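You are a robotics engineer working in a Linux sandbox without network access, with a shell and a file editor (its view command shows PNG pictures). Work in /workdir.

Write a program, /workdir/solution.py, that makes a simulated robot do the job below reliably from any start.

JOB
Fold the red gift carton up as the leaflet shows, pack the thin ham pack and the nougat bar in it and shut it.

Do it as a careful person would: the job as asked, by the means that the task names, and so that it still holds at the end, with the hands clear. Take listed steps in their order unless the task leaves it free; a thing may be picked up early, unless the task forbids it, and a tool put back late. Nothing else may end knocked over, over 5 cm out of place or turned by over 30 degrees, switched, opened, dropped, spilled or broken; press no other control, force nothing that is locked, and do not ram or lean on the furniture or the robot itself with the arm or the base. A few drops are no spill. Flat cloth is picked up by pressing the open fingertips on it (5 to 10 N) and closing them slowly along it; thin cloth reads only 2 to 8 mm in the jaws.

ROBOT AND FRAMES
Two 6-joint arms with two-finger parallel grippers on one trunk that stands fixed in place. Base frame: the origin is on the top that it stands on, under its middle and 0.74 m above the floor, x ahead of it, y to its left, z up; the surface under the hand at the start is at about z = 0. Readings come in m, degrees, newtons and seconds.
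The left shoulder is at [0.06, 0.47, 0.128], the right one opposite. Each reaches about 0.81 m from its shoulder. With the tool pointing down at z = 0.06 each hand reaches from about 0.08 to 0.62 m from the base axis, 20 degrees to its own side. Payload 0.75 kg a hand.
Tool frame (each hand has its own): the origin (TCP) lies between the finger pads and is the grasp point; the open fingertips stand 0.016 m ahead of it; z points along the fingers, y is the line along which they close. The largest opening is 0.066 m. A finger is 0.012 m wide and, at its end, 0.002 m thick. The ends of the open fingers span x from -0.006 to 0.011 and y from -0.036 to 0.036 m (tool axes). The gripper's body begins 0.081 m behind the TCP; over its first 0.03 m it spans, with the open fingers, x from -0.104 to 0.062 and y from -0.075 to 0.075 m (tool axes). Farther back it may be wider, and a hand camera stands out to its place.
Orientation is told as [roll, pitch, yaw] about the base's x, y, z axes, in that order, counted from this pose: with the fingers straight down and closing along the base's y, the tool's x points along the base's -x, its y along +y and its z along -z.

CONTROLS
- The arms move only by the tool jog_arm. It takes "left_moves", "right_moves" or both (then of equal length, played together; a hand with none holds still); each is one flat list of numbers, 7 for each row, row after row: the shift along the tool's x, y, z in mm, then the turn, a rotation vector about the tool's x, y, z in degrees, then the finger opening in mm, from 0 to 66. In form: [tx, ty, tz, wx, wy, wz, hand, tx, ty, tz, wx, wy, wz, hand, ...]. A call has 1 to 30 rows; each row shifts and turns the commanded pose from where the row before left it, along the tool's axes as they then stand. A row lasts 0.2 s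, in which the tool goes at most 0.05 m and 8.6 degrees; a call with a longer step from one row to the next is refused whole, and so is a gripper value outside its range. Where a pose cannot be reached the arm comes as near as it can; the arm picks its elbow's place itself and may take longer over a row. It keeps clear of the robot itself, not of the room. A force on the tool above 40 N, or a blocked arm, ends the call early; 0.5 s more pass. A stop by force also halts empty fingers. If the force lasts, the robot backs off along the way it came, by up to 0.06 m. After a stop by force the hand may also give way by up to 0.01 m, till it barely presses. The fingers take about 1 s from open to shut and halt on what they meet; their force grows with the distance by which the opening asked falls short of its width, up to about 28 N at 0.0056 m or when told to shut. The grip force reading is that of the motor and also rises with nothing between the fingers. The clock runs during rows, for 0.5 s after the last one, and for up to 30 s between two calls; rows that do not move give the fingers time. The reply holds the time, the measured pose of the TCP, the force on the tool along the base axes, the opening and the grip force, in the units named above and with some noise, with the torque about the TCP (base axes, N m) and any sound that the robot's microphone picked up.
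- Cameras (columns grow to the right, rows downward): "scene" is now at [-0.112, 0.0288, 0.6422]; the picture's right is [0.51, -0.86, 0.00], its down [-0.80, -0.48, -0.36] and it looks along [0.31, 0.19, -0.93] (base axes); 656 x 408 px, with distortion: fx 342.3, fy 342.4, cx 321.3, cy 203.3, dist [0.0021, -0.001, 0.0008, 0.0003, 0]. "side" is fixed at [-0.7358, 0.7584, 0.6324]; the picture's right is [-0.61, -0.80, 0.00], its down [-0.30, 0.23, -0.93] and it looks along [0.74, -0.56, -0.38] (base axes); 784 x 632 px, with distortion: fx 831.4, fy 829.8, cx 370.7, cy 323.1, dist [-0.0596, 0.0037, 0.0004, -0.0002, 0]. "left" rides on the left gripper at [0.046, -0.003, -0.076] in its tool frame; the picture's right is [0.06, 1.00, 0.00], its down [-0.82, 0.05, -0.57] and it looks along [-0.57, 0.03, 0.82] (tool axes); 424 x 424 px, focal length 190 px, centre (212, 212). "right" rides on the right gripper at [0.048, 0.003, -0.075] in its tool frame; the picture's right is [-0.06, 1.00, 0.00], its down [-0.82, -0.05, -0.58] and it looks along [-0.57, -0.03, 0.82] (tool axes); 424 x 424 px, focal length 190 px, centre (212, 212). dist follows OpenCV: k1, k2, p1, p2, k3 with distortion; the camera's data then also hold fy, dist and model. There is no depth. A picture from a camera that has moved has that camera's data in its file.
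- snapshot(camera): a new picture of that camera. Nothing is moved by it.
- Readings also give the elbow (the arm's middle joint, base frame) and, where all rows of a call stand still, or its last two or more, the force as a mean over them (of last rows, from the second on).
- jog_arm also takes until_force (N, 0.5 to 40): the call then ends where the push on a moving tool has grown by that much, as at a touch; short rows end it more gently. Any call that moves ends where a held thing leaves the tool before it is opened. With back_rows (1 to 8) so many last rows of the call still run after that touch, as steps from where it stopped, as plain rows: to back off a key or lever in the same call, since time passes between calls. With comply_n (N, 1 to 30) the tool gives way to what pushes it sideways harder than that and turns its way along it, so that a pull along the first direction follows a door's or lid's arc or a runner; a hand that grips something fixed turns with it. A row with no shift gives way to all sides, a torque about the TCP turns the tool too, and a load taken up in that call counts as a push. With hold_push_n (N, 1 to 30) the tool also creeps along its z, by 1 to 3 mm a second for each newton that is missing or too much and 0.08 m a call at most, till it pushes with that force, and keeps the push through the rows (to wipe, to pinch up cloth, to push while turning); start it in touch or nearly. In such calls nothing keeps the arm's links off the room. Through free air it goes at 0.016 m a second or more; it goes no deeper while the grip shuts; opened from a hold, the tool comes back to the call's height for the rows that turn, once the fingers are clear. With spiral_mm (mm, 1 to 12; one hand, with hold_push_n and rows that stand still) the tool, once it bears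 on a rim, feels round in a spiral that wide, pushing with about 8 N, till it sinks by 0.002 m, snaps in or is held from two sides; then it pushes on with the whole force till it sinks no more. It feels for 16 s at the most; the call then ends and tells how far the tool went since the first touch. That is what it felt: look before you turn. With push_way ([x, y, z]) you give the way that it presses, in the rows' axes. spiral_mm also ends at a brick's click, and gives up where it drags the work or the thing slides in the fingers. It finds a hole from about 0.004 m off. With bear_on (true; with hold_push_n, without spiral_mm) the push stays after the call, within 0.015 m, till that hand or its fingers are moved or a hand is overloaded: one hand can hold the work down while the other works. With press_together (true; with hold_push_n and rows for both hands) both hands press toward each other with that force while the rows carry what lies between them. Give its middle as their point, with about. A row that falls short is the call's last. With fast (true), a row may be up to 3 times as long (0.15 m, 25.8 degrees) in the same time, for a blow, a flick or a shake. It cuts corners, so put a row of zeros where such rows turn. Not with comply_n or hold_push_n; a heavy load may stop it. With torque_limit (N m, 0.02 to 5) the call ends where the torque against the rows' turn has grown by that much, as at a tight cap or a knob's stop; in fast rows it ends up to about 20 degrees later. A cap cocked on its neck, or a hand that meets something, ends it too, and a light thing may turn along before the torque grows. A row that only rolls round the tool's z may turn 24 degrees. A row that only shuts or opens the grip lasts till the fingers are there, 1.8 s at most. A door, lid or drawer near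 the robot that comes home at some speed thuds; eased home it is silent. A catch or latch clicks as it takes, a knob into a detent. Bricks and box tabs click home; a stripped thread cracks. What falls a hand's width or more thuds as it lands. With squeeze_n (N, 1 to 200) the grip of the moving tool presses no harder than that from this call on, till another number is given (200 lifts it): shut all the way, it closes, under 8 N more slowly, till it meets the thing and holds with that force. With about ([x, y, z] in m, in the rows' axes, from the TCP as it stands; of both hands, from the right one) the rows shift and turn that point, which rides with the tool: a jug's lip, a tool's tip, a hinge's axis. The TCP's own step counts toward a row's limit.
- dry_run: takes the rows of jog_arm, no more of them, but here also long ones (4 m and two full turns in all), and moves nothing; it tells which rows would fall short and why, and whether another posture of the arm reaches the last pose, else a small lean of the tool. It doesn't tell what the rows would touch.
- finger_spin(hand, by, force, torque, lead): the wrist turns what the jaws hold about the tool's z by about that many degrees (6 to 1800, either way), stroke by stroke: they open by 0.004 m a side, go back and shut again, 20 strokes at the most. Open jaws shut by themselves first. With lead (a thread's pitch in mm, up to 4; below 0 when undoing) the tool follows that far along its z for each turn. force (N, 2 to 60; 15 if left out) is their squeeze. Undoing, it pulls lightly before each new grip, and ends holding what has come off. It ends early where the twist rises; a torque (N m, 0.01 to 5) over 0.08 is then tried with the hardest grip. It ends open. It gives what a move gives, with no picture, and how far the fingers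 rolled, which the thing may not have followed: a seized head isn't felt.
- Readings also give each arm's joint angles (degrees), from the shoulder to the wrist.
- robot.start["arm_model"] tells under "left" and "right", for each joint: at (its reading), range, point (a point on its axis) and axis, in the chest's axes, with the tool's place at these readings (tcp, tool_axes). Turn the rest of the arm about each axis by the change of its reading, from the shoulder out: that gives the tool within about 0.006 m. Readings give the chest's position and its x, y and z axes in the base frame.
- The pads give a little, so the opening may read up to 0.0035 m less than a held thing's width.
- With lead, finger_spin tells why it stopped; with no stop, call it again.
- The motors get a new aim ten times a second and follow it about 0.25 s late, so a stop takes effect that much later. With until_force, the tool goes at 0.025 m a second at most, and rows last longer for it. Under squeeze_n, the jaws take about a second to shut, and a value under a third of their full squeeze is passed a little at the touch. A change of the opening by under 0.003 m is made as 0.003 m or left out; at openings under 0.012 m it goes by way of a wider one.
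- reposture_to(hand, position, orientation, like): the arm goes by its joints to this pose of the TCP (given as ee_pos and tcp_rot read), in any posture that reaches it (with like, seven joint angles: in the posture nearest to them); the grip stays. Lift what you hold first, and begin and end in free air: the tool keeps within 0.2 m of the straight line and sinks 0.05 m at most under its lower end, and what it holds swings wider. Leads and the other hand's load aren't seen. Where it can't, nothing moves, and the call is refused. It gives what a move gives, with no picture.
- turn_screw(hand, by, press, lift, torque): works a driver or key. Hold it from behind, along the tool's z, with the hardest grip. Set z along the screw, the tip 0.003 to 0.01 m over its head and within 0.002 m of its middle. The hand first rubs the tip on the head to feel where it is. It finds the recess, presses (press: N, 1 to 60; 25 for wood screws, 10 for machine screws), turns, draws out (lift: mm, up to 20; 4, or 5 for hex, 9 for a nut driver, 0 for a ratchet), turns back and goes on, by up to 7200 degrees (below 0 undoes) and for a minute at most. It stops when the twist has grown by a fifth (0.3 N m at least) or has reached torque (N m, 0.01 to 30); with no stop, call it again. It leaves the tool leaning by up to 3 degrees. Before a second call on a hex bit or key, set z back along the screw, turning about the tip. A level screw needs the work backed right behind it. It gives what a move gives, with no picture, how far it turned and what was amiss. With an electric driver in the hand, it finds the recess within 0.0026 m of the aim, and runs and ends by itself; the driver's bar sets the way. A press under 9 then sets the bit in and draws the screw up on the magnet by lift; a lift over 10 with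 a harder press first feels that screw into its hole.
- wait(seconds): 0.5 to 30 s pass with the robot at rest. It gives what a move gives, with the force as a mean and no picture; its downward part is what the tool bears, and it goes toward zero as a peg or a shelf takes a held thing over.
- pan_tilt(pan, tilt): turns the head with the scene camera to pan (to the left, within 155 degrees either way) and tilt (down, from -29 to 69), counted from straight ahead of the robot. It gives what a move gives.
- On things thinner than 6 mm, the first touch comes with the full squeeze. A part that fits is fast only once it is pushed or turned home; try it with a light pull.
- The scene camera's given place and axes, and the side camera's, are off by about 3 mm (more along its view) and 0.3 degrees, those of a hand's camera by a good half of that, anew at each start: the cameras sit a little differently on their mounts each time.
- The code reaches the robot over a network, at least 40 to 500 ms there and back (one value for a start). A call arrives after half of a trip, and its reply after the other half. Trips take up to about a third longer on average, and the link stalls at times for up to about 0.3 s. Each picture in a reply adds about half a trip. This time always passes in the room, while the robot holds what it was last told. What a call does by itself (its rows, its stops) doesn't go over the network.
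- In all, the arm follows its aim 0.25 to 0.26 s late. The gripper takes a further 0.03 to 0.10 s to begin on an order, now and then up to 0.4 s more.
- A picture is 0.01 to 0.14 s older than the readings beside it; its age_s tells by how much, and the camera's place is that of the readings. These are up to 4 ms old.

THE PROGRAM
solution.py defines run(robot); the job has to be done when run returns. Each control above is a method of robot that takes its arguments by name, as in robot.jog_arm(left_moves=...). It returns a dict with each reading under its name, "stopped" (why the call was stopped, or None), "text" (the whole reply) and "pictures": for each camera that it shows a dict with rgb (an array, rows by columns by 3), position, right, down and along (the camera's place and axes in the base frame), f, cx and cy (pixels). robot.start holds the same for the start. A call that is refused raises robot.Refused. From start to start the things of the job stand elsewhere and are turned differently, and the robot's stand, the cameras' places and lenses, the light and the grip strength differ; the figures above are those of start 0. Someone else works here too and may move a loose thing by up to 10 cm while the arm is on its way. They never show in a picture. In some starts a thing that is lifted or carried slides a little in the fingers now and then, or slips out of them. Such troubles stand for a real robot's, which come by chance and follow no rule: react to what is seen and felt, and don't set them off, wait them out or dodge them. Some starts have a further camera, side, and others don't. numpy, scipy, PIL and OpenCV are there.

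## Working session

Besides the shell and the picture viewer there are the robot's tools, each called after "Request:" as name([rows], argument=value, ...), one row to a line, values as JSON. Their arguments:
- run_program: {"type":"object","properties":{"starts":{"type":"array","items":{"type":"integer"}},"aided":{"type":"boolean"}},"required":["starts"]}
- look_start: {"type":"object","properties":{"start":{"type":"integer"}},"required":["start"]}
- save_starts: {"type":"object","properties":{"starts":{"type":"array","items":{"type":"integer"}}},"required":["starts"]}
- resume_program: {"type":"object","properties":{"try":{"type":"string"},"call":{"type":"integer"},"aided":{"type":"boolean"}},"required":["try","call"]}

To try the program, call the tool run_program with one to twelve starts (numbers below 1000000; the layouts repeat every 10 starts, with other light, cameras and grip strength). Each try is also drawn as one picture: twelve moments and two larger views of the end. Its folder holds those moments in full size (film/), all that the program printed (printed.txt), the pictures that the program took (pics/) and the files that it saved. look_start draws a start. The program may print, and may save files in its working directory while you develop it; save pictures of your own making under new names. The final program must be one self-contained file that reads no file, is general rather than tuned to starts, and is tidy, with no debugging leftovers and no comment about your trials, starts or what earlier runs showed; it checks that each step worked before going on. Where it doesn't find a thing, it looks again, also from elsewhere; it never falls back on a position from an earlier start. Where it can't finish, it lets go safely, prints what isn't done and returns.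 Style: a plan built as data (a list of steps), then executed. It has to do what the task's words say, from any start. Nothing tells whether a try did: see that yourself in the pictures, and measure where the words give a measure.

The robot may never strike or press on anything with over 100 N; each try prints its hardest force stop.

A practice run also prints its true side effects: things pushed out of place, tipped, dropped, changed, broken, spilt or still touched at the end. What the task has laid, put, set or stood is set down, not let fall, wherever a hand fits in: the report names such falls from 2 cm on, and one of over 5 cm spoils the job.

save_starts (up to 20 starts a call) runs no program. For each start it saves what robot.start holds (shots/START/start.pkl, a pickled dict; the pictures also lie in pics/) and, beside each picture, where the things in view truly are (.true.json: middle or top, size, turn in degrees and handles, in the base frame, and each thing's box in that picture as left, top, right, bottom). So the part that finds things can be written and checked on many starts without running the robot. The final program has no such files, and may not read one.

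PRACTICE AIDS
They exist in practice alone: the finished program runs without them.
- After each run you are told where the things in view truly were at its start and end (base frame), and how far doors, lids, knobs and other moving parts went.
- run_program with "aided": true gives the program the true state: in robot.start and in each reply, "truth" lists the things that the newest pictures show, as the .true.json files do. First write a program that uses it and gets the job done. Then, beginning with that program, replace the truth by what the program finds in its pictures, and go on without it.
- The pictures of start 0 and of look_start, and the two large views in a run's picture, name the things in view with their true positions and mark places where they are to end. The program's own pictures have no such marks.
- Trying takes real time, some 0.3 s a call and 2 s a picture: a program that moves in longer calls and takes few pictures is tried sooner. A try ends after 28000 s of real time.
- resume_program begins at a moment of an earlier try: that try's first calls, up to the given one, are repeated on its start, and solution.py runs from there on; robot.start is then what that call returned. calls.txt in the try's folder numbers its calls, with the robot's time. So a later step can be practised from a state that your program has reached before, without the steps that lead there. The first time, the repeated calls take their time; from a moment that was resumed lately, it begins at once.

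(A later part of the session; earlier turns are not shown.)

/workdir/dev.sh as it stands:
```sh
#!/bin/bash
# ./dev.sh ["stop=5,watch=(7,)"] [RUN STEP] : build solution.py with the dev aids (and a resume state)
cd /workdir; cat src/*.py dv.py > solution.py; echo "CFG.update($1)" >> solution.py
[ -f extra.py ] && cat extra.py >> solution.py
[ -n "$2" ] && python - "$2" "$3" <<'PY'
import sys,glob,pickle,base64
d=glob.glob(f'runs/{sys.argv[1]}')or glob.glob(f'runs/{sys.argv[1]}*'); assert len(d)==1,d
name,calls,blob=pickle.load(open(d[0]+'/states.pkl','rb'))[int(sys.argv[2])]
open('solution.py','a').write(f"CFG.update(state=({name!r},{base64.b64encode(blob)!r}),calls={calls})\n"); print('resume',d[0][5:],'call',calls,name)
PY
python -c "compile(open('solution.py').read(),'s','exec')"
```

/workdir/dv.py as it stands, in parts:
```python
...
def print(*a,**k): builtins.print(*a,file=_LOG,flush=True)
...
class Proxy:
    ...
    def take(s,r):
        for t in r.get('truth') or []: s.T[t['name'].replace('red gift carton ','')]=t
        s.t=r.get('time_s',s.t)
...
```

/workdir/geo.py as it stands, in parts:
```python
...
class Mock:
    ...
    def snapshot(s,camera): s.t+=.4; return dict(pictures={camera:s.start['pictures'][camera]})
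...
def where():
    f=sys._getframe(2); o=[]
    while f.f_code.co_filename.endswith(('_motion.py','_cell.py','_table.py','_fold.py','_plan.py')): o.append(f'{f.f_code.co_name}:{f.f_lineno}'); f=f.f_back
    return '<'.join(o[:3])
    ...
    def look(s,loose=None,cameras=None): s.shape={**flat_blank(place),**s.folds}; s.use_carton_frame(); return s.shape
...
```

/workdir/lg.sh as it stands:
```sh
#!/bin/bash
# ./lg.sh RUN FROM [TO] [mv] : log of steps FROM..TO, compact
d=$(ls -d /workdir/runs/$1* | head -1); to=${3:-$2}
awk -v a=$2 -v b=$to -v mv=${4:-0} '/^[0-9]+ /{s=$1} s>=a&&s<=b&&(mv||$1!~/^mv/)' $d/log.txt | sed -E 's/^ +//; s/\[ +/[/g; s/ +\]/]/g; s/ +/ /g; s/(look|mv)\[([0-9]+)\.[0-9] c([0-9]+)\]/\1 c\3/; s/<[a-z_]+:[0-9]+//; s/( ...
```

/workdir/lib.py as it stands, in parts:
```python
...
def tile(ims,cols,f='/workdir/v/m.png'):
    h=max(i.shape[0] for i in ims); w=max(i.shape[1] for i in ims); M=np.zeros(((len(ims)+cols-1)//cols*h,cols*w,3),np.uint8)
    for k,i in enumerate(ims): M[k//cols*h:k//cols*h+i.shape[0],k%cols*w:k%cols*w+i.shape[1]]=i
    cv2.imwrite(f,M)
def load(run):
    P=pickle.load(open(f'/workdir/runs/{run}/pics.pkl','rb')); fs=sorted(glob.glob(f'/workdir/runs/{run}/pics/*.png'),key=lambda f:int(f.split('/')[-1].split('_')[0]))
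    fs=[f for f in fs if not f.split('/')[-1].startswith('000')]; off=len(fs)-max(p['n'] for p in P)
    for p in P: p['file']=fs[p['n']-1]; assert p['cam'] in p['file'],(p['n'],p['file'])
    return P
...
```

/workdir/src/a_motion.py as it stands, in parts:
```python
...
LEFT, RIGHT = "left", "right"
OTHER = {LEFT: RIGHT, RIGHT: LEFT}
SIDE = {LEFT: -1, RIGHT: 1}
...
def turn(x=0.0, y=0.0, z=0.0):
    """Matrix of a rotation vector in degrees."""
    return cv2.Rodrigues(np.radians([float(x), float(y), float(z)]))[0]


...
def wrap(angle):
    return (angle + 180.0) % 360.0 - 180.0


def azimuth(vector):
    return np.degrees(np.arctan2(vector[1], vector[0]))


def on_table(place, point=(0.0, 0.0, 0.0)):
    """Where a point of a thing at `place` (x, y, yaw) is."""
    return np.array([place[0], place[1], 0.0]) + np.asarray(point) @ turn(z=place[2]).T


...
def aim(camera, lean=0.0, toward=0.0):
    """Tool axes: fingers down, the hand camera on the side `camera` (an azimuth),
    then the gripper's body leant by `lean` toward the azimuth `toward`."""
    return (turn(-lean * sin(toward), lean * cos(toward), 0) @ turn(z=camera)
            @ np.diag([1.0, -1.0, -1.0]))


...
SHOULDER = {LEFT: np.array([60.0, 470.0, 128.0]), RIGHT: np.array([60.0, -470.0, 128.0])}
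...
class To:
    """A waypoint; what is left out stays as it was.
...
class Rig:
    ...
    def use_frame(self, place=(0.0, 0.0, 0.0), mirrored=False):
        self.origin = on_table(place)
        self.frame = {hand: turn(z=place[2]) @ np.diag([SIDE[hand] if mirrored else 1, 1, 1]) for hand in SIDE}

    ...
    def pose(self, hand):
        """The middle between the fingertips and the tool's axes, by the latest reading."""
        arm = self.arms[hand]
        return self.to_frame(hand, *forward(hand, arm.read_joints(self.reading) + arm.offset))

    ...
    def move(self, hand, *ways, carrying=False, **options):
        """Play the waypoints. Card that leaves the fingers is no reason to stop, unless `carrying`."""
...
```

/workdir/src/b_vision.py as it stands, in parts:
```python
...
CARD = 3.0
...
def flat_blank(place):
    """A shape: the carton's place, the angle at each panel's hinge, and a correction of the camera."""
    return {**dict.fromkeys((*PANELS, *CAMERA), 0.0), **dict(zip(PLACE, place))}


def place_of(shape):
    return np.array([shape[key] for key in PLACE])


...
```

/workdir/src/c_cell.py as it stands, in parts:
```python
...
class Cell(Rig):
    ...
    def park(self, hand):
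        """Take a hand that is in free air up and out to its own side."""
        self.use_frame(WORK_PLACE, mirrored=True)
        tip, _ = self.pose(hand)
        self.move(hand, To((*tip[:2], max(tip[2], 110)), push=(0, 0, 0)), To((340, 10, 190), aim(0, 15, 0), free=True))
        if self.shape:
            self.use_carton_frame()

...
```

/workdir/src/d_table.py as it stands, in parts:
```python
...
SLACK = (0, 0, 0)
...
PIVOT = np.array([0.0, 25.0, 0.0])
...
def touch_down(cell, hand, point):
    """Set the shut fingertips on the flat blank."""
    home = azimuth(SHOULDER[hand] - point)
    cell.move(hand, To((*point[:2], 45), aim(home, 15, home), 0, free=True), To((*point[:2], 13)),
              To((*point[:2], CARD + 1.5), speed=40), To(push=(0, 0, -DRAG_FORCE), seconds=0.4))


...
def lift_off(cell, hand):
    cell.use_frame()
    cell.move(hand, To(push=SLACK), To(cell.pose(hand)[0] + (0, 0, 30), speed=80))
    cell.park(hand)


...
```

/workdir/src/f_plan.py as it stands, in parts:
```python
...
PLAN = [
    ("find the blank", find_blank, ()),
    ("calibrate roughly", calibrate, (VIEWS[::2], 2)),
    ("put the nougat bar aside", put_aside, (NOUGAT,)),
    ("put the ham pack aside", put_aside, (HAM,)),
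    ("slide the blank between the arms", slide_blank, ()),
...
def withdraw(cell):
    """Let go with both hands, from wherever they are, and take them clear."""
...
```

```bash
cd /workdir; ./lg.sh 051_start3 22 22 1 | sed -n 16,26p; ./lg.sh 051_start5 22 22 1 | sed -n 16,24p; ./lg.sh 051_start4 22 23 1 | tail -48; python - <<'E'
import pickle
for r in (3,):
    for p in pickle.load(open(f'runs/051_start{r}/pics.pkl','rb')):
        if p['step']==22: print(p['n'],p['cam'],p['where'],p['call'])
E
ls runs/051_start3/pics | tail -5; cat crop.py lib.py
```

```text
look c499 pack:1359 err[-0.8 -3.6 -0.5] n206/0.93 ~B:89 ~lid:-31 
c500 pack:1360 r to[-0 -3 85] e[4.6 -1.5 -2.3] F[5 -3 -1] w32.6 
look c501 pack:1362 err[-0.6 -3.4 -0.4] n135/0.90 ~B:89 ~lid:-30 
find[c502] pack:1364 nougat bar r45 0.83 at[349.3 -50.9 90.6] err[-44.6 -40.6 -0.4]
c503 pack:1366 r to[-40 2 30] e[-1.8 0.6 5.2] F[0 0 7] w32.9 
c504 let_go_of:912 r to[-40 2 30] e[0.3 -0.4 -2.2] F[-1 0 1] w39.9 
c505 pack:1368 r to[0 -3 95] e[-0.8 0.1 0] F[-6 3 0] w39.9 
find[c506] lies_inside:1333 nougat bar r24 0.48 at[324.7 -26.3 -71.4] err[-63.7 -8.5 -163.4]
c507 leave:1344 r to[150 -90 110] e[-0.7 0.6 -1.2] F[-4 2 0] w39.9 
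c508 park:724 r to[340 10 190] e[-0.2 -1.3 -0] F[-1 2 1] w39.9 
Attempt 1 to pack the nougat failed: the nougat bar isn't seen in the carton.
look c436 pack:1359 err[3.7 2.9 -1.1] n193/0.87 ~B:87 ~lid:-32 
c437 pack:1360 r to[-0 -3 85] e[-1.8 -1.9 -1.9] F[5 -3 -2] w32.8 
look c438 pack:1362 err[3.7 2.9 -1.2] n120/0.80 ~B:88 ~lid:-29 
find[c439] pack:1364 nougat bar r45 0.82 at[352.7 -43.9 93.8] err[-45.1 -46.9 -1.2]
c440 pack:1366 r to[-39 2 30] e[-6 -1.3 5.3] F[-1 0 7] w33.4 
c441 let_go_of:912 r to[-39 2 30] e[-2.7 -0.4 -3.8] F[2 -1 0] w40.2 
c442 pack:1368 r to[0 -3 95] e[-2 2.2 0.6] F[-6 3 2] w40.2 
find[c443] lies_inside:1333 nougat bar r24 0.49 at[326.1 -29 -68.2] err[-67.8 -14.1 -164.2]
c444 leave:1344 r to[150 -90 110] e[-0.7 3.6 -1] F[-3 2 1] w40.2 
find[c488] locate:850 nougat bar r520 0.90 at[100 -312 90] err[2.2 -4.9 2]
c489 pick:892 r to[100 -312 100] e[0.2 -1.4 0.8] F[1 1 1] w65.8 
find[c490] look_down_at:879 nougat bar r60 0.84 at[104 -312 90] err[2.3 -8.9 2]
find[c490] look_down_at:880 nougat bar r8 0.89 at[103 -313 88] err[1.3 -7.9 0]
c491 grasp_for:868 r to[103 -313 100] e[-0.3 -1.1 0.8] F[-0 2 1] w65.8 
c493 pick:895 r to[103 -313 28] e[0.6 -1.6 0.2] F[0 0 2] w65.8 
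find[c494] look_down_at:879 nougat bar r60 0.82 at[103 -313 90] err[1.3 -7.9 2]
find[c494] look_down_at:880 nougat bar r8 0.86 at[102 -312.9 88] err[1.3 -6.9 0]
c495 pick:898 r to[103 -313 8] e[0.6 -1.5 1.3] F[-0 1 2] w65.8 
c496 pick:899 r to[103 -313 8] e[0.9 -2.6 0.1] F[-1 2 3] w33.1 
c497 pick:901 r to[103 -313 40] e[0.8 -2.1 -0.2] F[-1 -1 -2] w33.1 
look c498 pack:1359 err[-3.5 4.9 0.4] n186/0.90 ~B:87 ~lid:-30 
c499 pack:1360 r to[-0 -3 85] e[2.9 -0.3 -1.8] F[6 -4 -1] w33.1 
look c500 pack:1362 err[-3.4 5 0.1] n123/0.88 ~B:88 ~lid:-28 
find[c501] pack:1364 nougat bar r45 0.86 at[354.2 -54.2 92.1] err[-40.9 -48.8 0.1]
c502 pack:1366 r to[-40 2 30] e[-1.6 -1.8 6.9] F[-0 1 8] w33.6 
c503 let_go_of:912 r to[-40 2 30] e[0.6 -1.5 -0.9] F[-2 1 1] w40.7 
c504 pack:1368 r to[-0 -3 95] e[1 -0.3 1] F[-6 3 1] w40.7 
find[c505] lies_inside:1333 nougat bar r24 0.51 at[326.2 -32.4 -69.9] err[-60.4 -17 -162.9]
c506 leave:1344 r to[150 -90 110] e[0.6 0.6 1.6] F[-4 2 -0] w40.7 
c507 park:724 r to[340 10 190] e[0.8 -0.6 1.3] F[-1 3 0] w40.7 
23 shut the lid [1243.0 c507 cpu36]
c508 rest:1068 l to[200 -45 115] e[1 -0.6 0.1] F[1 -0 2] w63.7 
c509 hold:1077 l to[130 -40 100] e[1.3 0.3 0] F[3 -2 0] w0.0 
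look c510 hold:1079 err[-2.8 5.4 0.3] n179/0.92 ~B:88 ~lid:-31 moved[-3 -0.9 0]
c511 hold:1085 l to[75 -5 59] e[0.7 -3.6 1.5] F[1 -2 6] w0.0 
c512 hold:1089 l to[75 -5 59] e[-0.6 -3.2 0.8] F[4 -1 22] w0.0 
look c513 hold:1092 err[-2.9 5.3 0.5] n190/0.89 ~B:88 ~lid:-31 
c514 shut_lid:1391 r to[20 112 102] e[0.6 0.4 -1] F[2 -4 -0] w0.0 |H e[-1 -3 1] F23
c515 shut_lid:1392 r to[20 -2 95] e[1.7 0.8 -0.2] F[4 -4 2] w0.0 |H e[-1 -4 1] F22
c516 shut_lid:1393 r to[20 -19 113] e[3.5 4.1 -0.4] F[-4 7 0] w50.1 |H e[-1 -4 1] F23
c517 shut_lid:1394 r to[20 -23 99] e[1 -3 0.7] F[-4 4 2] w43.5 |H e[-1 -4 1] F23
c518 shut_lid:1395 r to[20 -14 91] e[0.9 -6.2 -1.3] F[-4 -2 4] w27.1 |H e[-1 -4 1] F23
c519 shut_lid:1396 r to[20 -23 70] e[0.8 -0.9 2.4] F[0 -2 9] w27.8 |H e[-1 -4 1] F22
c520 shut_lid:1397 r to[20 -36 82] e[2.9 6.4 3.5] F[5 -0 5] w48.3 |H e[-1 -4 1] F22
c521 release:1063 l to[130 -40 100] e[-0.1 -0.9 -0.9] F[-2 1 -1] w0.0 
c522 rest:1068 l to[200 -45 115] e[-1 -1.8 -0.8] F[-3 2 -1] w66.0 
c523 shut_lid:1399 r to[20 -40 63] e[2.9 3.3 -3.6] F[-1 3 7] w48.3 
c525 shut_lid:1402 r to[150 -30 130] e[1.8 -0 1.6] F[-3 3 -0] w48.3 
c526 rest:1068 r to[200 -45 115] e[2.4 1.2 0.7] F[-0 3 -1] w66.0 
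look c530 check_fold:1099 err[-4 5.4 0.5] n129/0.91 ~B:91 ~lid:92 B=92 lid=92 tuck=88 Lw=160
c531 withdraw:1450<<module>:74 l to[200 -44 115] e[0.8 -2.1 -1.2] F[-1 1 -1] w66.0 
c532 withdraw:1452<<module>:74 l to[246 -46 162] e[-0.4 -0.2 -0.4] F[-1 0 -2] w66.0 
c533 park:724 l to[340 10 190] e[-0.1 -1 0.5] F[0 -3 -2] w66.0 
c534 withdraw:1450<<module>:74 r to[200 -44 115] e[3 0.3 0.6] F[-0 1 -0] w66.0 
c535 withdraw:1452<<module>:74 r to[249 -44 164] e[1.6 0.6 0.7] F[-1 0 -3] w66.0 
c536 park:724 r to[340 10 190] e[2.1 0 1.1] F[0 -2 -2] w66.0 
DONE 1315.8 {'B': 92, 'Lo': 90, 'Ro': 90, 'F': 88, 'Lfe': 88, 'Rfe': 90, 'lid': 92, 'Rbe': 89, 'Rt': 96, 'Ri': 84, 'tuck': 88, 'Lbe': 89, 'Lt': 95, 'Li': 84, 'Lw': 160, '
130 scene pack:1351 488
131 scene survey:730<locate:849<pack:1357 489
132 right look_down_at:878<pick:893<pack:1358 491
133 right look_down_at:878<pick:896<pack:1358 495
134 scene pack:1359 499
135 scene pack:1362 501
136 right pack:1364 502
137 right lies_inside:1331<leave:1343<pack:1369 506
138 scene pack:1351 515
139 right lies_inside:1331<leave:1343<pack:1355 517
140 scene survey:730<locate:849<pack:1357 520
141 right look_down_at:878<pick:893<pack:1358 522
142 right look_down_at:878<pick:896<pack:1358 526
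143 scene pack:1351 534
144 right lies_inside:1331<leave:1343<pack:1355 536
145 scene survey:730<locate:849<pack:1357 539
146 right look_down_at:878<pick:893<pack:1358 541
147 right look_down_at:878<pick:896<pack:1358 545
148 scene pack:1351 553
149 right lies_inside:1331<leave:1343<pack:1355 555
150 scene survey:730<locate:849<pack:1357 558
151 right look_down_at:878<pick:893<pack:1358 560
152 right look_down_at:878<pick:896<pack:1358 564
596_scene.png
598_right.json
598_right.png
602_right.json
602_right.png
import cv2,sys,numpy as np,glob,json
"python crop.py run cam cols scale [first last]  -> v/m.png : crops round the carton"
run=sys.argv[1]; cam=sys.argv[2]; cols=int(sys.argv[3]); sc=float(sys.argv[4])
fs=sorted(glob.glob(f'runs/{run}*/pics/*_{cam}.png'),key=lambda f:int(f.split('/')[-1].split('_')[0]))
sel=sys.argv[5:]
if len(sel)==2 and int(sel[1])>int(sel[0]): fs=fs[int(sel[0]):int(sel[1])]
elif sel: fs=[fs[int(i)] for i in sel]
ims=[]
for f in fs:
    im=cv2.imread(f); j=json.load(open(f[:-4]+'.json'))
    if cam in('scene','side'):
        p=np.array([.315,0,.05])-j['position']; z=p@j['along']; u=j['cx']+j['f']*(p@j['right'])/z; v=j['cy']+j['f']*(p@j['down'])/z; w=int(j['f']*.2/z); h=int(w*.68)
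        im=cv2.getRectSubPix(im,(2*w,2*h),(u,v))
    im=cv2.resize(im,None,fx=sc,fy=sc,interpolation=cv2.INTER_CUBIC); cv2.putText(im,f.split('/')[-1],(4,14),0,.45,(0,255,255),1); ims.append(im)
h=max(i.shape[0] for i in ims); w=max(i.shape[1] for i in ims); M=np.zeros(((len(ims)+cols-1)//cols*h,cols*w,3),np.uint8)
for k,i in enumerate(ims): M[k//cols*h:k//cols*h+i.shape[0],k%cols*w:k%cols*w+i.shape[1]]=i
cv2.imwrite('v/m.png',M); print(M.shape,len(fs))
import pickle,json,sys,time,glob,os
for f_ in sorted(glob.glob('/workdir/src/[ab]_*.py')): exec(compile(open(f_).read(),f_,'exec'))
np.set_printoptions(precision=1,suppress=True,linewidth=200)
def shot(n):
    T={}
    for c in ('scene','left','right','side'):
        try:
            for t in json.load(open(f'/workdir/shots/{n}/pics/000_{c}.true.json'))['things']: T[t['name']]=t
        except FileNotFoundError: pass
    return pickle.load(open(f'/workdir/shots/{n}/start.pkl','rb')),T
def tplace(t): return np.array([t['centre'][0]*1000,t['centre'][1]*1000,t['yaw']])
def diff(a,b): d=a-b; d[2]=wrap(d[2]); return d
def overlay(shape,pic,zoom=3,half=None):
    p=corrected(pic,shape); im=cv2.resize(np.clip(pic.rgb[...,::-1],0,255).astype(np.uint8),None,fx=zoom,fy=zoom,interpolation=cv2.INTER_CUBIC)
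    ch,nm,ed,_=find_edges(shape,pic,2); P=p.project(np.concatenate(faces(shape,p,RIMS))[:,0])
    for f in faces(shape,p,{n:np.array(v[3]) for n,v in PANELS.items()}): cv2.polylines(im,[((p.project(f)+.5)*zoom*8-4).astype(np.int32)],True,(255,200,0),1,cv2.LINE_AA,3)
    for e in ed: cv2.circle(im,tuple(((e+.5)*zoom).astype(int)),1,(0,255,0),-1)
    if half: c=(p.project(np.array([shape['x'],shape['y'],50.]))+.5)*zoom; im=cv2.getRectSubPix(im,(2*half[0],2*half[1]),tuple(c))
    return im
def tile(ims,cols,f='/workdir/v/m.png'):
    h=max(i.shape[0] for i in ims); w=max(i.shape[1] for i in ims); M=np.zeros(((len(ims)+cols-1)//cols*h,cols*w,3),np.uint8)
    for k,i in enumerate(ims): M[k//cols*h:k//cols*h+i.shape[0],k%cols*w:k%cols*w+i.shape[1]]=i
    cv2.imwrite(f,M)
def load(run):
    P=pickle.load(open(f'/workdir/runs/{run}/pics.pkl','rb')); fs=sorted(glob.glob(f'/workdir/runs/{run}/pics/*.png'),key=lambda f:int(f.split('/')[-1].split('_')[0]))
    fs=[f for f in fs if not f.split('/')[-1].startswith('000')]; off=len(fs)-max(p['n'] for p in P)
    for p in P: p['file']=fs[p['n']-1]; assert p['cam'] in p['file'],(p['n'],p['file'])
    return P
def pic(p):
    j=json.load(open(p['file'][:-4]+'.json')); j['rgb']=cv2.imread(p['file'])[...,::-1]; q=Picture(j); q.position,q.axes=p['position'],p['axes']; return q
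```

```bash
cd /workdir; cat > /tmp/t.py <<'E'
from lib import *
ims=[]
for r,ns in ((3,(136,137)),(4,None),(0,None)):
    P=load(f'051_start{r}')
    sel=[p for p in P if p['step'] in(21,22) and (p['where'].startswith('pack') and p['cam']!='scene' or p['where'].startswith('lies'))]
    for p in sel[:4] if r!=3 else sel[1:5]:
        im=cv2.imread(p['file']); cv2.putText(im,f"{r} {p['step']} {p['where'][:12]}",(4,14),0,.5,(0,255,255),1); ims.append(cv2.resize(im,None,fx=.8,fy=.8))
tile(ims,4)
E
PYTHONPATH=. python /tmp/t.py
```

```text
Traceback (most recent call last):
  File "/tmp/t.py", line 1, in <module>
    from lib import *
  File "/workdir/lib.py", line 2, in <module>
    for f_ in sorted(glob.glob('/workdir/src/[ab]_*.py')): exec(compile(open(f_).read(),f_,'exec'))
                                                           ~~~~^^^^^^^^^^^^^^^^^^^^^^^^^^^^^^^^^^^^
  File "/workdir/src/a_motion.py", line 11, in <module>
    import cv2
ModuleNotFoundError: No module named 'cv2'
```

View /workdir/v/m.png

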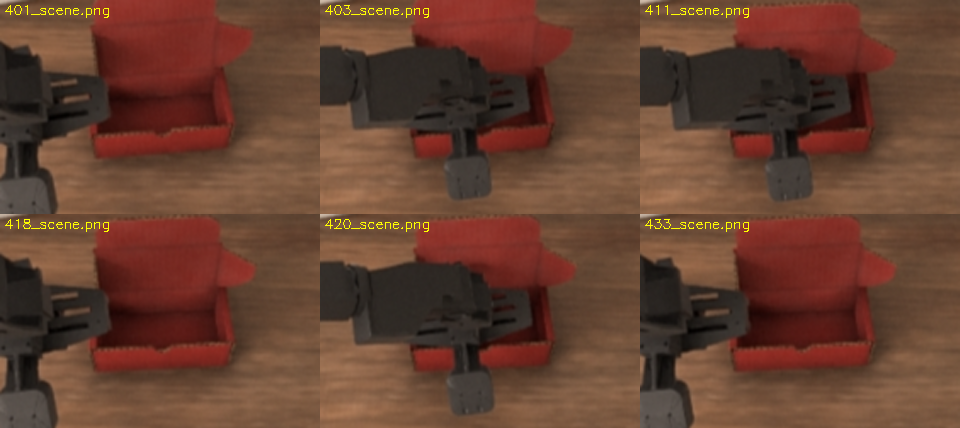

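```bash
cd /workdir; python - < /tmp/t.py
```

```text
(no output)
```

View /workdir/v/m.png

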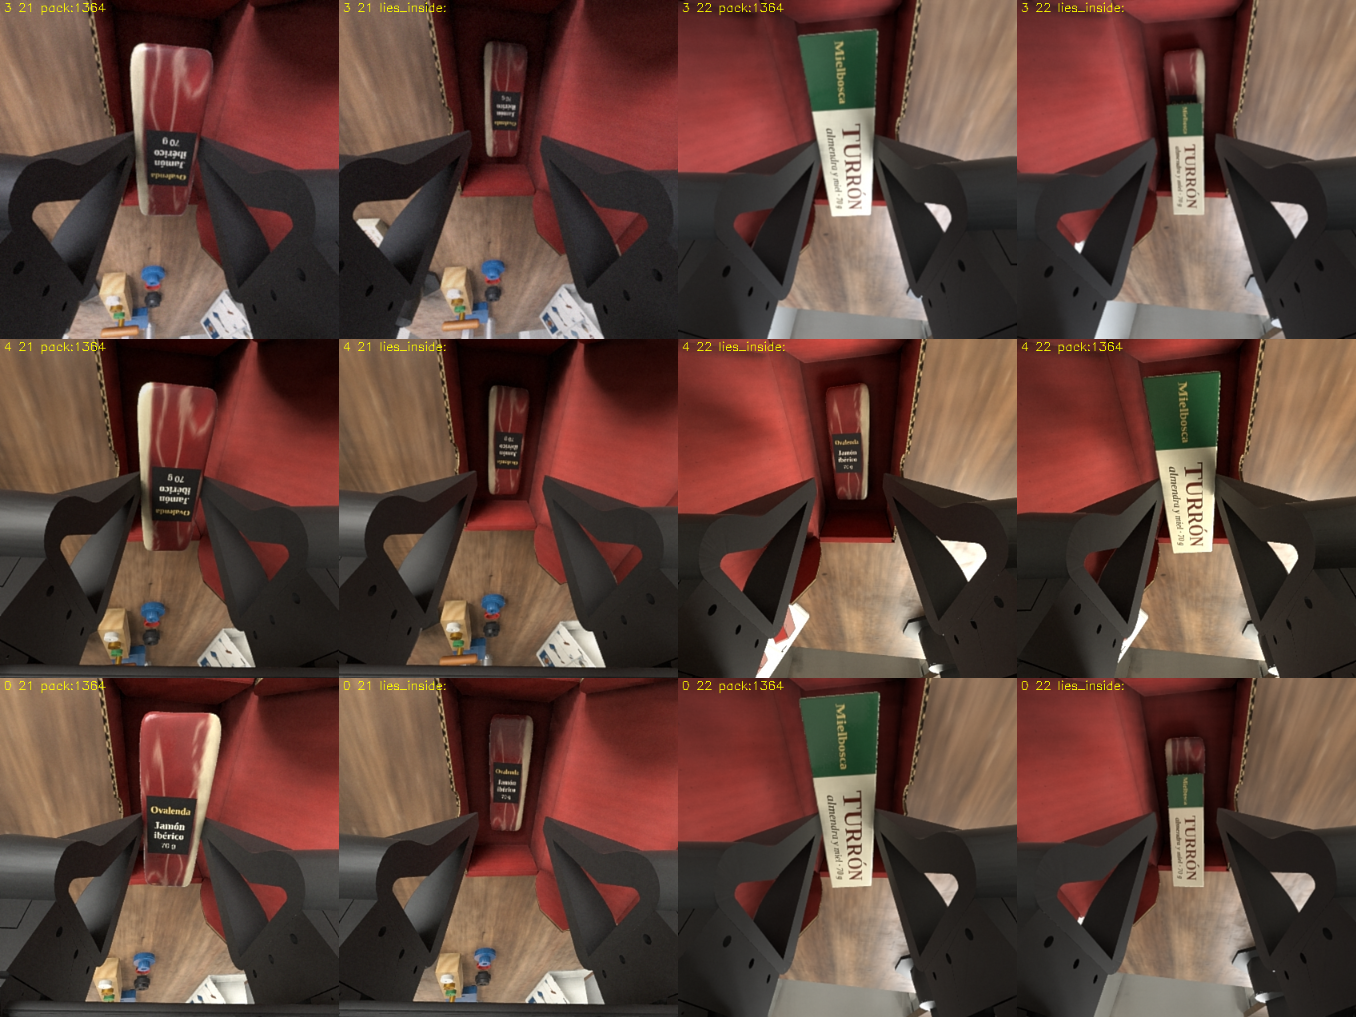

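```bash
cd /workdir; ./lg.sh 051_start9 4 4 1 | grep -v "park\|lift_off" | cut -c1-130 | head -48; ./lg.sh 051_start7 4 4 1 | grep -v "park\|lift_off\|withdraw" | cut -c1-130 | head -40
```

```text
4 slide the blank between the arms [145.6 c55 cpu10]
look c56 slide_blank:1019 err[-6.4 -2.3 -0.6] n295/0.98 
c57 touch_down:965 l to[290 164 4] e[0.1 0.9 -0] F[-0 2 14] w0.0 
c58 drag:974 l to[295 119 4] e[2.6 0.1 -0.3] F[-2 5 6] w0.0 
c59 drag:974 l to[301 74 4] e[1.7 0.4 0.1] F[-2 6 8] w0.0 
c60 drag:974 l to[306 29 4] e[3.8 1.2 -0.4] F[-2 7 9] w0.0 
c61 drag:974 l to[312 -16 4] e[2.2 1.5 -0.4] F[-3 10 14] w0.0 
look c65 slide_blank:1019 err[-5.4 -1.5 -0.4] n294/0.98 moved[-146.8 56.7 -2]
c66 touch_down:965 l to[349 142 4] e[2.2 1 0.4] F[-0 2 17] w0.0 
c67 touch_down:965 r to[254 -128 4] e[-0.8 0.4 -0.2] F[-1 -2 16] w0.0 
c68 drag:974 l to[317 145 5] e[4.4 4.5 -0.3] F[6 -0 5] w0.0 
c69 drag:974 r to[286 -140 4] e[-3.7 4.8 -0.1] F[-5 1 9] w0.0 
c70 drag:974 l to[285 140 5] e[3.4 5.9 -1.9] F[4 2 4] w0.0 
c71 drag:974 r to[320 -144 4] e[-3.8 5 -0.1] F[-8 -2 10] w0.0 
c72 drag:974 l to[254 128 2] e[5.8 7.6 -0.9] F[5 3 8] w0.0 
c73 drag:974 r to[354 -141 4] e[-5.3 4.2 0.2] F[-8 -3 11] w0.0 
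c74 drag:974 l to[227 110 1] e[9.2 5.4 0.4] F[2 11 14] w0.0 
c75 drag:974 r to[385 -129 4] e[0.8 -1.2 -0.1] F[-6 -5 10] w0.0 
c76 drag:974 l to[204 86 2] e[5 3.6 -0.4] F[2 7 10] w0.0 
c77 drag:974 r to[412 -110 4] e[-1.8 -4.1 -3] F[-5 -6 3] w0.0 
c78 drag:974 l to[186 58 1] e[5.3 2.1 -0.4] F[3 5 8] w0.0 
!! 205.6 jog_arm drag:974 stopped in row 4 (right hand): the force on the tool passed its limit at 40 N (the readings are from aft
Attempt 1 to slide the blank between the arms failed: a move ended early (stopped in row 4 (right hand): the force on the tool pas
c82 withdraw:1450 l to[191 59 1] e[-0.3 -1.5 2.1] F[1 -0 0] w9.9 
c83 withdraw:1452 l to[181 70 69] e[-0.1 0.5 -2.6] F[-0 -1 -2] w9.9 
c85 withdraw:1450 r to[-150 -14 1] e[-0.5 0.7 0.8] F[-1 2 -0] w9.9 
c86 withdraw:1452 r to[-158 -2 70] e[0.1 0.7 -1.7] F[-0 -1 -2] w9.9 
look c88 slide_blank:1019 FAILED fit=(np.int64(65), np.float64(0.22184300341296928)) F=-2 Rfe=4 Ro=-7 moved[177.4 -102.9 12] tilt=
Attempt 2 to slide the blank between the arms failed: the carton isn't seen in the shape that it should have.
c89 withdraw:1450 l to[-298 -118 190] e[-1.1 2.5 -1.4] F[2 -1 0] w19.8 
c91 withdraw:1450 r to[-310 186 190] e[1.8 1.2 -0.6] F[-1 -3 0] w19.8 
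look c93 slide_blank:1019 FAILED fit=(np.int64(49), np.float64(0.16896551724137931)) Rfe=6 moved[-6.5 -9 2] tilt=23
Attempt 3 to slide the blank between the arms failed: the carton isn't seen in the shape that it should have.
c94 withdraw:1450 l to[-298 -118 190] e[0.5 0.4 0.1] F[-1 2 -2] w29.4 
c96 withdraw:1450 r to[-310 186 190] e[-0.1 -0.1 0.8] F[2 2 -1] w30.1 
look c98 slide_blank:1019 FAILED fit=(np.int64(54), np.float64(0.1836734693877551)) Rfe=8 Ro=-9 moved[-5.4 -7.3 2] tilt=23
Attempt 4 to slide the blank between the arms failed: the carton isn't seen in the shape that it should have.
c99 withdraw:1450 l to[-298 -118 190] e[0.5 0.1 0.4] F[1 -0 -0] w39.7 
c101 withdraw:1450 r to[-310 186 190] e[0 1 -1.6] F[0 0 1] w40.0 
NOT DONE from slide the blank between the arms
4 slide the blank between the arms [192.4 c86 cpu15]
look c87 slide_blank:1019 err[4.5 3.5 -0.5] n288/0.99 
c88 touch_down:965 l to[361 199 5] e[-0.4 0.9 0.7] F[-2 2 14] w0.0 
c89 drag:974 l to[351 144 5] e[6.4 2.4 0.3] F[-2 8 14] w0.0 
c90 drag:974 l to[341 90 5] e[2.9 3.2 -0.4] F[-0 6 8] w0.0 
c91 drag:974 l to[331 36 5] e[4.4 0.6 -0.1] F[-1 8 11] w0.0 
c92 drag:974 l to[321 -19 5] e[4.7 2.4 -0.3] F[-1 7 9] w0.0 
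look c96 slide_blank:1019 err[3.3 2.1 -0.4] n292/0.99 moved[151 -79.3 -1]
c97 touch_down:965 l to[259 180 4] e[0.3 1 0.6] F[-1 4 18] w0.0 
c98 touch_down:965 r to[385 -140 4] e[-1.3 -1.9 0.4] F[-2 -2 18] w0.0 
c99 drag:974 l to[278 179 5] e[-3.5 -1.1 0.1] F[-7 2 11] w0.0 
c100 drag:974 r to[343 -159 5] e[-3.9 -0.8 0.4] F[5 4 6] w0.0 
c101 drag:974 l to[300 173 5] e[-2.9 -0.9 0] F[-7 5 14] w0.0 
c102 drag:974 r to[300 -171 5] e[-1.3 -2.1 -3] F[6 4 3] w0.0 
look c107 slide_blank:1019 err[3.6 2 -1.1] n293/0.99 moved[3.5 -10 -8]
c108 touch_down:965 l to[275 180 5] e[1.5 1.5 0.4] F[-1 3 16] w0.0 
c109 touch_down:965 r to[352 -156 4] e[-1.5 -0.7 0.5] F[-1 -1 15] w0.0 
!! 259.5 jog_arm drag:974 stopped in row 3 (left hand): the force on the tool passed its limit at 40 N (the readings are from afte
Attempt 1 to slide the blank between the arms failed: a move ended early (stopped in row 3 (left hand): the force on the tool pass
look c119 slide_blank:1019 err[3.8 2.5 -1.2] n292/1.00 
c120 touch_down:965 l to[276 179 4] e[-0.8 0.7 0.4] F[-3 4 14] w0.0 
c121 touch_down:965 r to[353 -157 4] e[-0.9 -1 0.4] F[-2 -2 14] w0.0 
!! 288.3 jog_arm drag:974 stopped in row 3 (left hand): the force on the tool passed its limit at 40 N (the readings are from afte
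Attempt 2 to slide the blank between the arms failed: a move ended early (stopped in row 3 (left hand): the force on the tool pass
look c131 slide_blank:1019 err[3.2 3 -0.2] n294/0.99 moved[1.9 -0.5 -1]
c132 touch_down:965 l to[277 178 5] e[-1.9 -0.3 0.3] F[-1 2 18] w0.0 
c133 touch_down:965 r to[353 -157 4] e[1.3 -1.3 0.6] F[-2 -3 17] w0.0 
!! 317.1 jog_arm drag:974 stopped in row 3 (left hand): the force on the tool passed its limit at 40 N (the readings are from afte
Attempt 3 to slide the blank between the arms failed: a move ended early (stopped in row 3 (left hand): the force on the tool pass
look c143 slide_blank:1019 err[3.4 2.6 -0.7] n295/0.99 moved[0.4 1.9 0]
c144 touch_down:965 l to[280 178 4] e[-0.6 0.1 0.5] F[-0 3 14] w0.0 
c145 touch_down:965 r to[353 -158 4] e[-1.1 -0.4 0.6] F[-4 -4 18] w0.0 
c146 drag:974 l to[297 172 5] e[-1.9 -0.4 0.4] F[-7 3 9] w0.0 
c147 drag:974 r to[303 -172 5] e[-0.9 0.6 0.1] F[4 4 6] w0.0 
look c152 slide_blank:1019 err[3.1 3 -1.1] n294/1.00 moved[1.6 -10.6 -5]
c153 touch_down:965 l to[286 177 5] e[-1.6 -0.7 0.5] F[-1 3 19] w0.0 
c154 touch_down:965 r to[327 -164 4] e[0.4 -1 0.4] F[-2 -3 15] w0.0 
c155 drag:974 l to[295 172 5] e[-4 -1.3 0.4] F[-8 7 16] w0.0 
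c156 drag:974 r to[305 -172 5] e[2.3 -0.2 0.3] F[5 2 6] w0.0 
look c161 slide_blank:1019 err[3.1 3.3 -0.6] n293/0.98 moved[2.4 -4.4 -3]
```

```bash
cd /workdir; for s in 0 1 2 3 4 5 7; do echo "== $s"; ./lg.sh 051_start$s 4 4 1 | awk '/^look/{sub(/.*moved/,"moved"); print n" drags "o" -> "$0; n=0; o=""} /touch_down/{o=o" "$3$4","$5} /drag/{n++; last[$3]=$4","$5","$6; z=z} /^Attempt/{o=o" STOP"}' | cut -c1-120; done; python - <<'E'
import pickle,numpy as np
for s in (1,3,4,5,7):
    P=pickle.load(open(f'runs/051_start{s}/pics.pkl','rb'))
    print(s,[tuple(p['place'].round().astype(int).tolist()) for p in P if p['step']==4])
E
```

```text
== 0
 drags  -> look c75 slide_blank:1019 err[-2.4 -1.8 0.6] n296/0.99 
2 drags  lto[282,177 rto[346,-161 -> moved[1.6 -8.4 -4]
2 drags  lto[287,176 rto[324,-166 -> moved[1.5 -5.2 -2]
== 1
 drags  -> look c90 slide_blank:1019 err[-3 3.2 -0.3] n303/0.98 
3 drags  lto[273,137 -> moved[41.3 138.9 1]
10 drags  lto[442,115 rto[157,-77 STOP -> moved[2.8 -3.1 16]
8 drags  lto[407,150 rto[184,-111 -> moved[-6.9 19.1 25]
4 drags  lto[362,178 rto[268,-153 -> moved[4.8 1.3 10]
2 drags  lto[331,179 rto[299,-164 -> moved[3.4 -4.7 4]
2 drags  lto[316,177 rto[304,-167 -> moved[4.1 -4.9 2]
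== 2
 drags  -> look c68 slide_blank:1019 err[1.4 4.7 -0.4] n285/0.99 
5 drags  lto[191,245 -> moved[250.6 -97.2 2]
8 drags  lto[161,98 rto[421,-128 -> moved[-42 -32.5 -27]
2 drags  rto[260,-2 -> moved[9.5 50.1 1]
4 drags  lto[222,157 rto[353,-161 -> moved[2 4.6 -13]
2 drags  lto[262,168 rto[323,-171 -> moved[0.5 3 -4]
2 drags  lto[277,169 rto[313,-173 -> moved[-0.7 3.1 -2]
== 3
 drags  -> look c55 slide_blank:1019 err[3.7 -2.2 -0] n302/0.98 
5 drags  lto[299,254 -> moved[102.9 221.7 1]
10 drags  lto[457,122 rto[165,-60 -> moved[6.9 -7.8 12]
8 drags  lto[425,153 rto[177,-85 -> moved[10.6 -1.9 12]
6 drags  lto[388,171 rto[196,-114 -> moved[2.4 16.1 18]
4 drags  lto[352,183 rto[257,-148 -> moved[4.7 5.5 11]
2 drags  lto[324,183 rto[291,-160 -> moved[3.1 -0.7 4]
2 drags  lto[312,180 rto[302,-164 -> moved[4 -1.9 1]
== 4
 drags  -> look c56 slide_blank:1019 err[1.1 -1.9 0.5] n297/0.99 
4 drags  lto[208,185 -> moved[-160.8 -120.6 -1]
9 drags  lto[203,119 rto[383,-103 STOP -> moved[-15.1 5.7 -38]
11 drags  lto[182,140 rto[372,-59 STOP -> moved[-14.5 -11.1 -41]
16 drags  lto[222,115 rto[424,-89 -> moved[33.4 -47.2 -58]
2 drags  rto[376,-58 -> moved[-63 -9.4 0]
6 drags  lto[216,117 rto[408,-168 -> moved[-13.1 -6.9 -17]
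4 drags  lto[249,147 rto[350,-182 -> moved[-6.8 5.2 -9]
2 drags  lto[279,160 rto[326,-181 -> moved[-3.1 -0.6 -4]
== 5
 drags  -> look c74 slide_blank:1019 err[5.4 -0.5 -1] n296/1.00 
4 drags  lto[371,162 -> moved[52.9 -126.7 -1]
7 drags  lto[186,117 rto[455,-98 STOP -> moved[5.9 -4.3 -15]
6 drags  lto[220,142 rto[425,-135 -> moved[5.6 -4.2 -15]
4 drags  lto[258,155 rto[385,-164 -> moved[-0.9 -5 -9]
2 drags  lto[281,163 rto[353,-173 -> moved[-2.5 -6.6 -6]
2 drags  lto[290,167 rto[329,-175 -> moved[-1.7 -5.8 -3]
== 7
 drags  -> look c87 slide_blank:1019 err[4.5 3.5 -0.5] n288/0.99 
4 drags  lto[361,199 -> moved[151 -79.3 -1]
4 drags  lto[259,180 rto[385,-140 -> moved[3.5 -10 -8]
1 drags  lto[275,180 rto[352,-156 STOP -> look c119 slide_blank:1019 err[3.8 2.5 -1.2] n292/1.00 
1 drags  lto[276,179 rto[353,-157 STOP -> moved[1.9 -0.5 -1]
1 drags  lto[277,178 rto[353,-157 STOP -> moved[0.4 1.9 0]
2 drags  lto[280,178 rto[353,-158 -> moved[1.6 -10.6 -5]
2 drags  lto[286,177 rto[327,-164 -> moved[2.4 -4.4 -3]
1 [(255, 159, -147), (296, 20, -146), (292, 21, -130), (311, 14, -105), (311, 9, -95), (306, 6, -91), (301, 2, -89)]
3 [(290, 275, -149), (316, 32, -148), (306, 35, -136), (297, 29, -124), (309, 18, -106), (313, 12, -95), (312, 9, -91), (310, 5, -90)]
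4 [(231, 181, 82), (328, 5, 81), (320, -9, 43), (317, -27, 2), (352, -73, -56), (309, -26, -56), (296, -19, -73), (299, -11, -82), (298, -8, -86)]
5 [(352, 146, -37), (318, 13, -38), (320, 6, -53), (320, -1, -68), (315, -2, -77), (308, -1, -83), (302, 0, -86)]
7 [(333, 192, -67), (319, 22, -68), (311, 15, -76), (311, 14, -76), (311, 13, -77), (313, 13, -77), (303, 9, -82), (299, 6, -85)]
```

```bash
cd /workdir; ./lg.sh 051_start3 11 12 1 | grep -v "park\|withdraw\|release\|rest:" | cut -c1-140
```

```text
11 lift the right end flap [722.6 c259 cpu23]
look c260 hold:1092 err[-0.1 -3.7 -0.2] n240/0.96 ~B:79 ~lid:6 
c262 lift_end_flap:1214 r to[177 -18 3] e[-1 -1.2 0.9] F[9 -3 5] w40.0 |H e[-1 1 2] F22
c263 lift_end_flap:1217 r to[156 -18 48] e[-4.6 -1.4 1.9] F[2 -2 -0] w38.8 |H e[-0 1 2] F23
c265 lift_end_flap:1220 r to[240 -18 63] e[-4.8 1.5 0.3] F[-3 2 -0] w38.8 |H e[-0 1 2] F23
look c267 check_fold:1099 err[-0.2 -3.6 -0.1] n238/0.96 ~B:79 ~lid:6 ~Rt:7 Rt=6
Attempt 1 to lift the right end flap failed: the right wall top stands at 7 degrees.
c273 hold:1077 l to[120 -50 100] e[0.1 0.8 -0.3] F[5 -2 -1] w0.0 
look c274 hold:1079 err[0.1 -4.2 -0.2] n240/0.96 ~B:79 ~lid:7 
c275 hold:1085 l to[10 12 3] e[0.2 -0.8 2.8] F[-1 -0 5] w0.0 
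c276 hold:1089 l to[10 12 3] e[0.2 -0.6 2.2] F[4 -3 21] w0.0 
look c277 hold:1092 err[-0.1 -3.7 -0.3] n243/0.98 ~B:79 ~lid:6 
c279 lift_end_flap:1214 r to[177 -18 3] e[-3.1 -2 1] F[13 -4 3] w41.3 |H e[-0 -1 2] F24
c280 lift_end_flap:1217 r to[156 -18 48] e[-2 -0.6 0.9] F[5 -1 -1] w40.0 |H e[0 -0 2] F24
c282 lift_end_flap:1220 r to[240 -18 63] e[-2.1 0.5 1.6] F[-2 2 0] w39.8 |H e[-0 -0 2] F23
look c284 check_fold:1099 err[0.2 -4.3 -0.2] n241/0.97 ~B:79 ~lid:6 ~Rt:13 Rt=11 Ri=3
12 close the right end [786.8 c284 cpu24]
c286 hold:1077 l to[110 -30 100] e[0 1.7 -2.5] F[-3 3 -1] w0.0 
look c287 hold:1079 err[-0.2 -4.7 -0.5] n273/0.95 ~B:78 ~lid:7 
c288 hold:1085 l to[74 -0 3] e[-0.6 0.2 2.7] F[2 -1 6] w0.0 
c289 hold:1089 l to[74 -0 3] e[-0.6 0.3 2.2] F[-1 1 23] w0.0 
look c290 hold:1092 err[0.2 -4 -0.4] n226/0.88 ~B:78 ~lid:8 
c291 close_end:1242 r to[165 0 20] e[2 2.2 1.5] F[3 -2 1] w51.0 |H e[-0 0 2] F24
c292 close_end:1244 r to[54 -1 94] e[2 1.6 0.8] F[5 -1 0] w31.4 |H e[-0 0 2] F24
c293 close_end:1246 r to[45 -0 58] e[-2.4 2.1 6.1] F[-4 1 1] w0.0 |H e[-0 0 2] F25
c294 close_end:1248 r to[73 2 51] e[-1.2 1.2 5.2] F[-3 1 0] w61.7 |H e[-1 0 2] F26
c295 close_end:1251 r to[66 1 45] e[-1.2 3.3 5] F[3 -1 2] w49.3 |H e[-1 0 2] F24
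c296 close_end:1252 r to[75 0 13] e[-0.6 1 4.1] F[2 -0 1] w29.0 |H e[-1 0 2] F24
c297 close_end:1254 r to[82 -0 13] e[-0.4 1.5 3.3] F[1 0 1] w8.5 |H e[-1 0 2] F26
c298 close_end:1255 r to[82 -0 13] e[-0.3 1.5 3.2] F[-1 1 8] w8.5 |H e[-1 0 2] F25
c299 close_end:1257 r to[130 -50 100] e[0.9 2.8 2] F[-4 2 0] w27.6 |H e[-1 0 2] F25
c301 close_end:1259 r to[74 -5 59] e[2.5 -2.1 1.6] F[2 -2 22] w0.0 |H e[-1 0 2] F23
c302 close_end:1261 r to[130 -40 100] e[0.2 -0.3 3.1] F[-1 2 -2] w0.0 |H e[-1 0 2] F25
Attempt 1 to close the right end failed: the right end hasn't clicked home.
c309 hold:1077 l to[110 -30 100] e[1.1 0.1 -0.6] F[-1 1 2] w0.0 
look c310 hold:1079 err[-0.6 -4 0.1] n239/0.92 ~B:77 ~lid:7 B=75 Ro=50 Rt=48 Ri=64
c311 hold:1085 l to[74 -0 3] e[-0.4 0.8 2.6] F[2 -1 7] w0.0 
c312 hold:1089 l to[74 -0 3] e[-0.6 0.8 2.3] F[1 1 23] w0.0 
look c313 hold:1092 err[-0 -4 0.5] n203/0.86 ~B:78 ~lid:5 moved[2 1 0]
c315 close_end:1238 r to[62 -2 57] e[-0.1 1.8 2.7] F[4 -2 0] w63.1 |H e[-1 1 2] F23
c316 close_end:1251 r to[66 1 45] e[1 2.4 3.5] F[4 -2 -0] w49.1 |H e[-1 1 2] F22
c317 close_end:1252 r to[75 0 13] e[1.4 0.6 2.9] F[2 -0 1] w29.3 |H e[-1 1 2] F22
c318 close_end:1254 r to[82 -0 13] e[-0.5 0.2 1.6] F[-1 1 -0] w8.7 |H e[-1 1 2] F22
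c319 close_end:1255 r to[82 -0 13] e[-0.4 -0.1 1.5] F[-1 0 7] w8.7 |H e[-1 1 2] F21
c320 close_end:1257 r to[130 -50 100] e[-2.2 3.6 2.9] F[-4 1 -0] w27.9 |H e[-1 1 2] F23
!! 903.6 jog_arm close_end:1259 heard: click 
c322 close_end:1259 r to[74 -5 59] e[-0 -3.3 1] F[-0 -1 20] w0.0 |H e[-1 0 2] F21
c323 close_end:1261 r to[130 -40 100] e[-2.5 2 4.9] F[-3 2 -2] w0.0 |H e[-1 0 2] F23
look c326 check_fold:1099 err[-0.6 -2.9 0.4] n183/0.88 ~B:88 ~lid:9 ~Ro:88 F=88 B=88 Rfe=89 Ro=89 Rt=85 Ri=94
```

```bash
cd /workdir; cat > extra.py <<'E'
def experiment(cell,attempt):
    def truth():
        cell.robot.snapshot(camera='scene'); return cell.robot.where('red gift carton')
    def spin(hand,gap,lean,force,shift,angle,speed,handle=PIVOT):
        p0=place_of(cell.look()); t0=truth(); cell.use_frame(); pv=on_table(p0,handle); home=azimuth(SHOULDER[hand]-pv)
        ax=lambda a:turn(z=a-angle/2)@aim(home,lean,home)
        cell.move(hand,To((*pv[:2],45),ax(0),gap,free=True),To((*pv[:2],13)),To((*pv[:2],CARD+1.5),speed=40),To(push=(0,0,-force),seconds=.4))
        n=int(np.hypot(*shift)/35)+1
        for i in range(1,n+1):
            tip,_=cell.pose(hand); push=on_table((0,0,azimuth(shift)),(.45*force,0,-force))
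            cell.move(hand,To(tip,push=push),To((*(pv[:2]+np.array(shift)*i/n),tip[2]),ax(angle*i/n),speed=speed))
        cell.move(hand,To(push=SLACK),To(cell.pose(hand)[0]+(0,0,30),speed=80)); cell.park(hand)
        t1=truth(); print('RES',hand,gap,lean,force,shift,angle,'->',(on_table(t1,handle)-on_table(t0,handle))[:2],wrap(t1[2]-t0[2]))
        cell.shape=flat_blank(t1)
    def edge(hand,angle,side,force):
        p0=place_of(cell.look()); t0=truth(); cell.use_frame(); pv=on_table(p0,(0,10,0))
        touch_down(cell,OTHER[hand],pv)
        s=np.sign(angle)*side; start=on_table(p0,(side*172,-s*55,0))-pv; home=azimuth(SHOULDER[hand]-pv-start)
        at=lambda a,z:(*(pv+turn(z=a)@start)[:2],z)
        cell.move(hand,To(at(0,45),aim(home,15,home),0,free=True),To(at(0,10)),To(at(0,1),speed=40),To(push=(0,0,-force),seconds=.4))
        for a in np.linspace(0,angle+np.sign(angle)*4,4)[1:]:
            tip,_=cell.pose(hand); push=on_table((0,0,azimuth(np.array(at(a,0))-tip)),(.8*force,0,-force))
            cell.move(hand,To(tip,push=push),To(at(a,tip[2]),speed=45))
        for h in SIDE: lift_off(cell,h)
        t1=truth(); print('RES edge',hand,angle,force,'->',(on_table(t1,(0,10,0))-on_table(t0,(0,10,0)))[:2],wrap(t1[2]-t0[2])); cell.shape=flat_blank(t1)
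    for f,a in ((spin,(LEFT,0,15,7,(0,90),30,45)),(spin,(LEFT,0,15,7,(0,-90),-30,45)),(spin,(LEFT,60,0,9,(0,90),30,45)),(spin,(LEFT,60,0,9,(0,-90),-30,45)),
              (spin,(LEFT,60,0,9,(0,60),50,45)),(spin,(LEFT,60,0,9,(0,-60),-50,45)),(spin,(LEFT,0,0,7,(0,90),30,45)),(spin,(LEFT,0,0,7,(0,-90),-30,45)),
              (edge,(RIGHT,30,1,4)),(edge,(RIGHT,-30,1,4)),(edge,(LEFT,30,-1,4)),(edge,(LEFT,-30,-1,4))):
        try: f(*a)
        except Failed as e: print('RES fail',a,e); withdraw(cell)
PLAN[4]=(PLAN[4][0],experiment,())
E
./dev.sh "stop=4" 051_start0 4
```

```text
resume 051_start0 call 74 slide the blank between the arms
```

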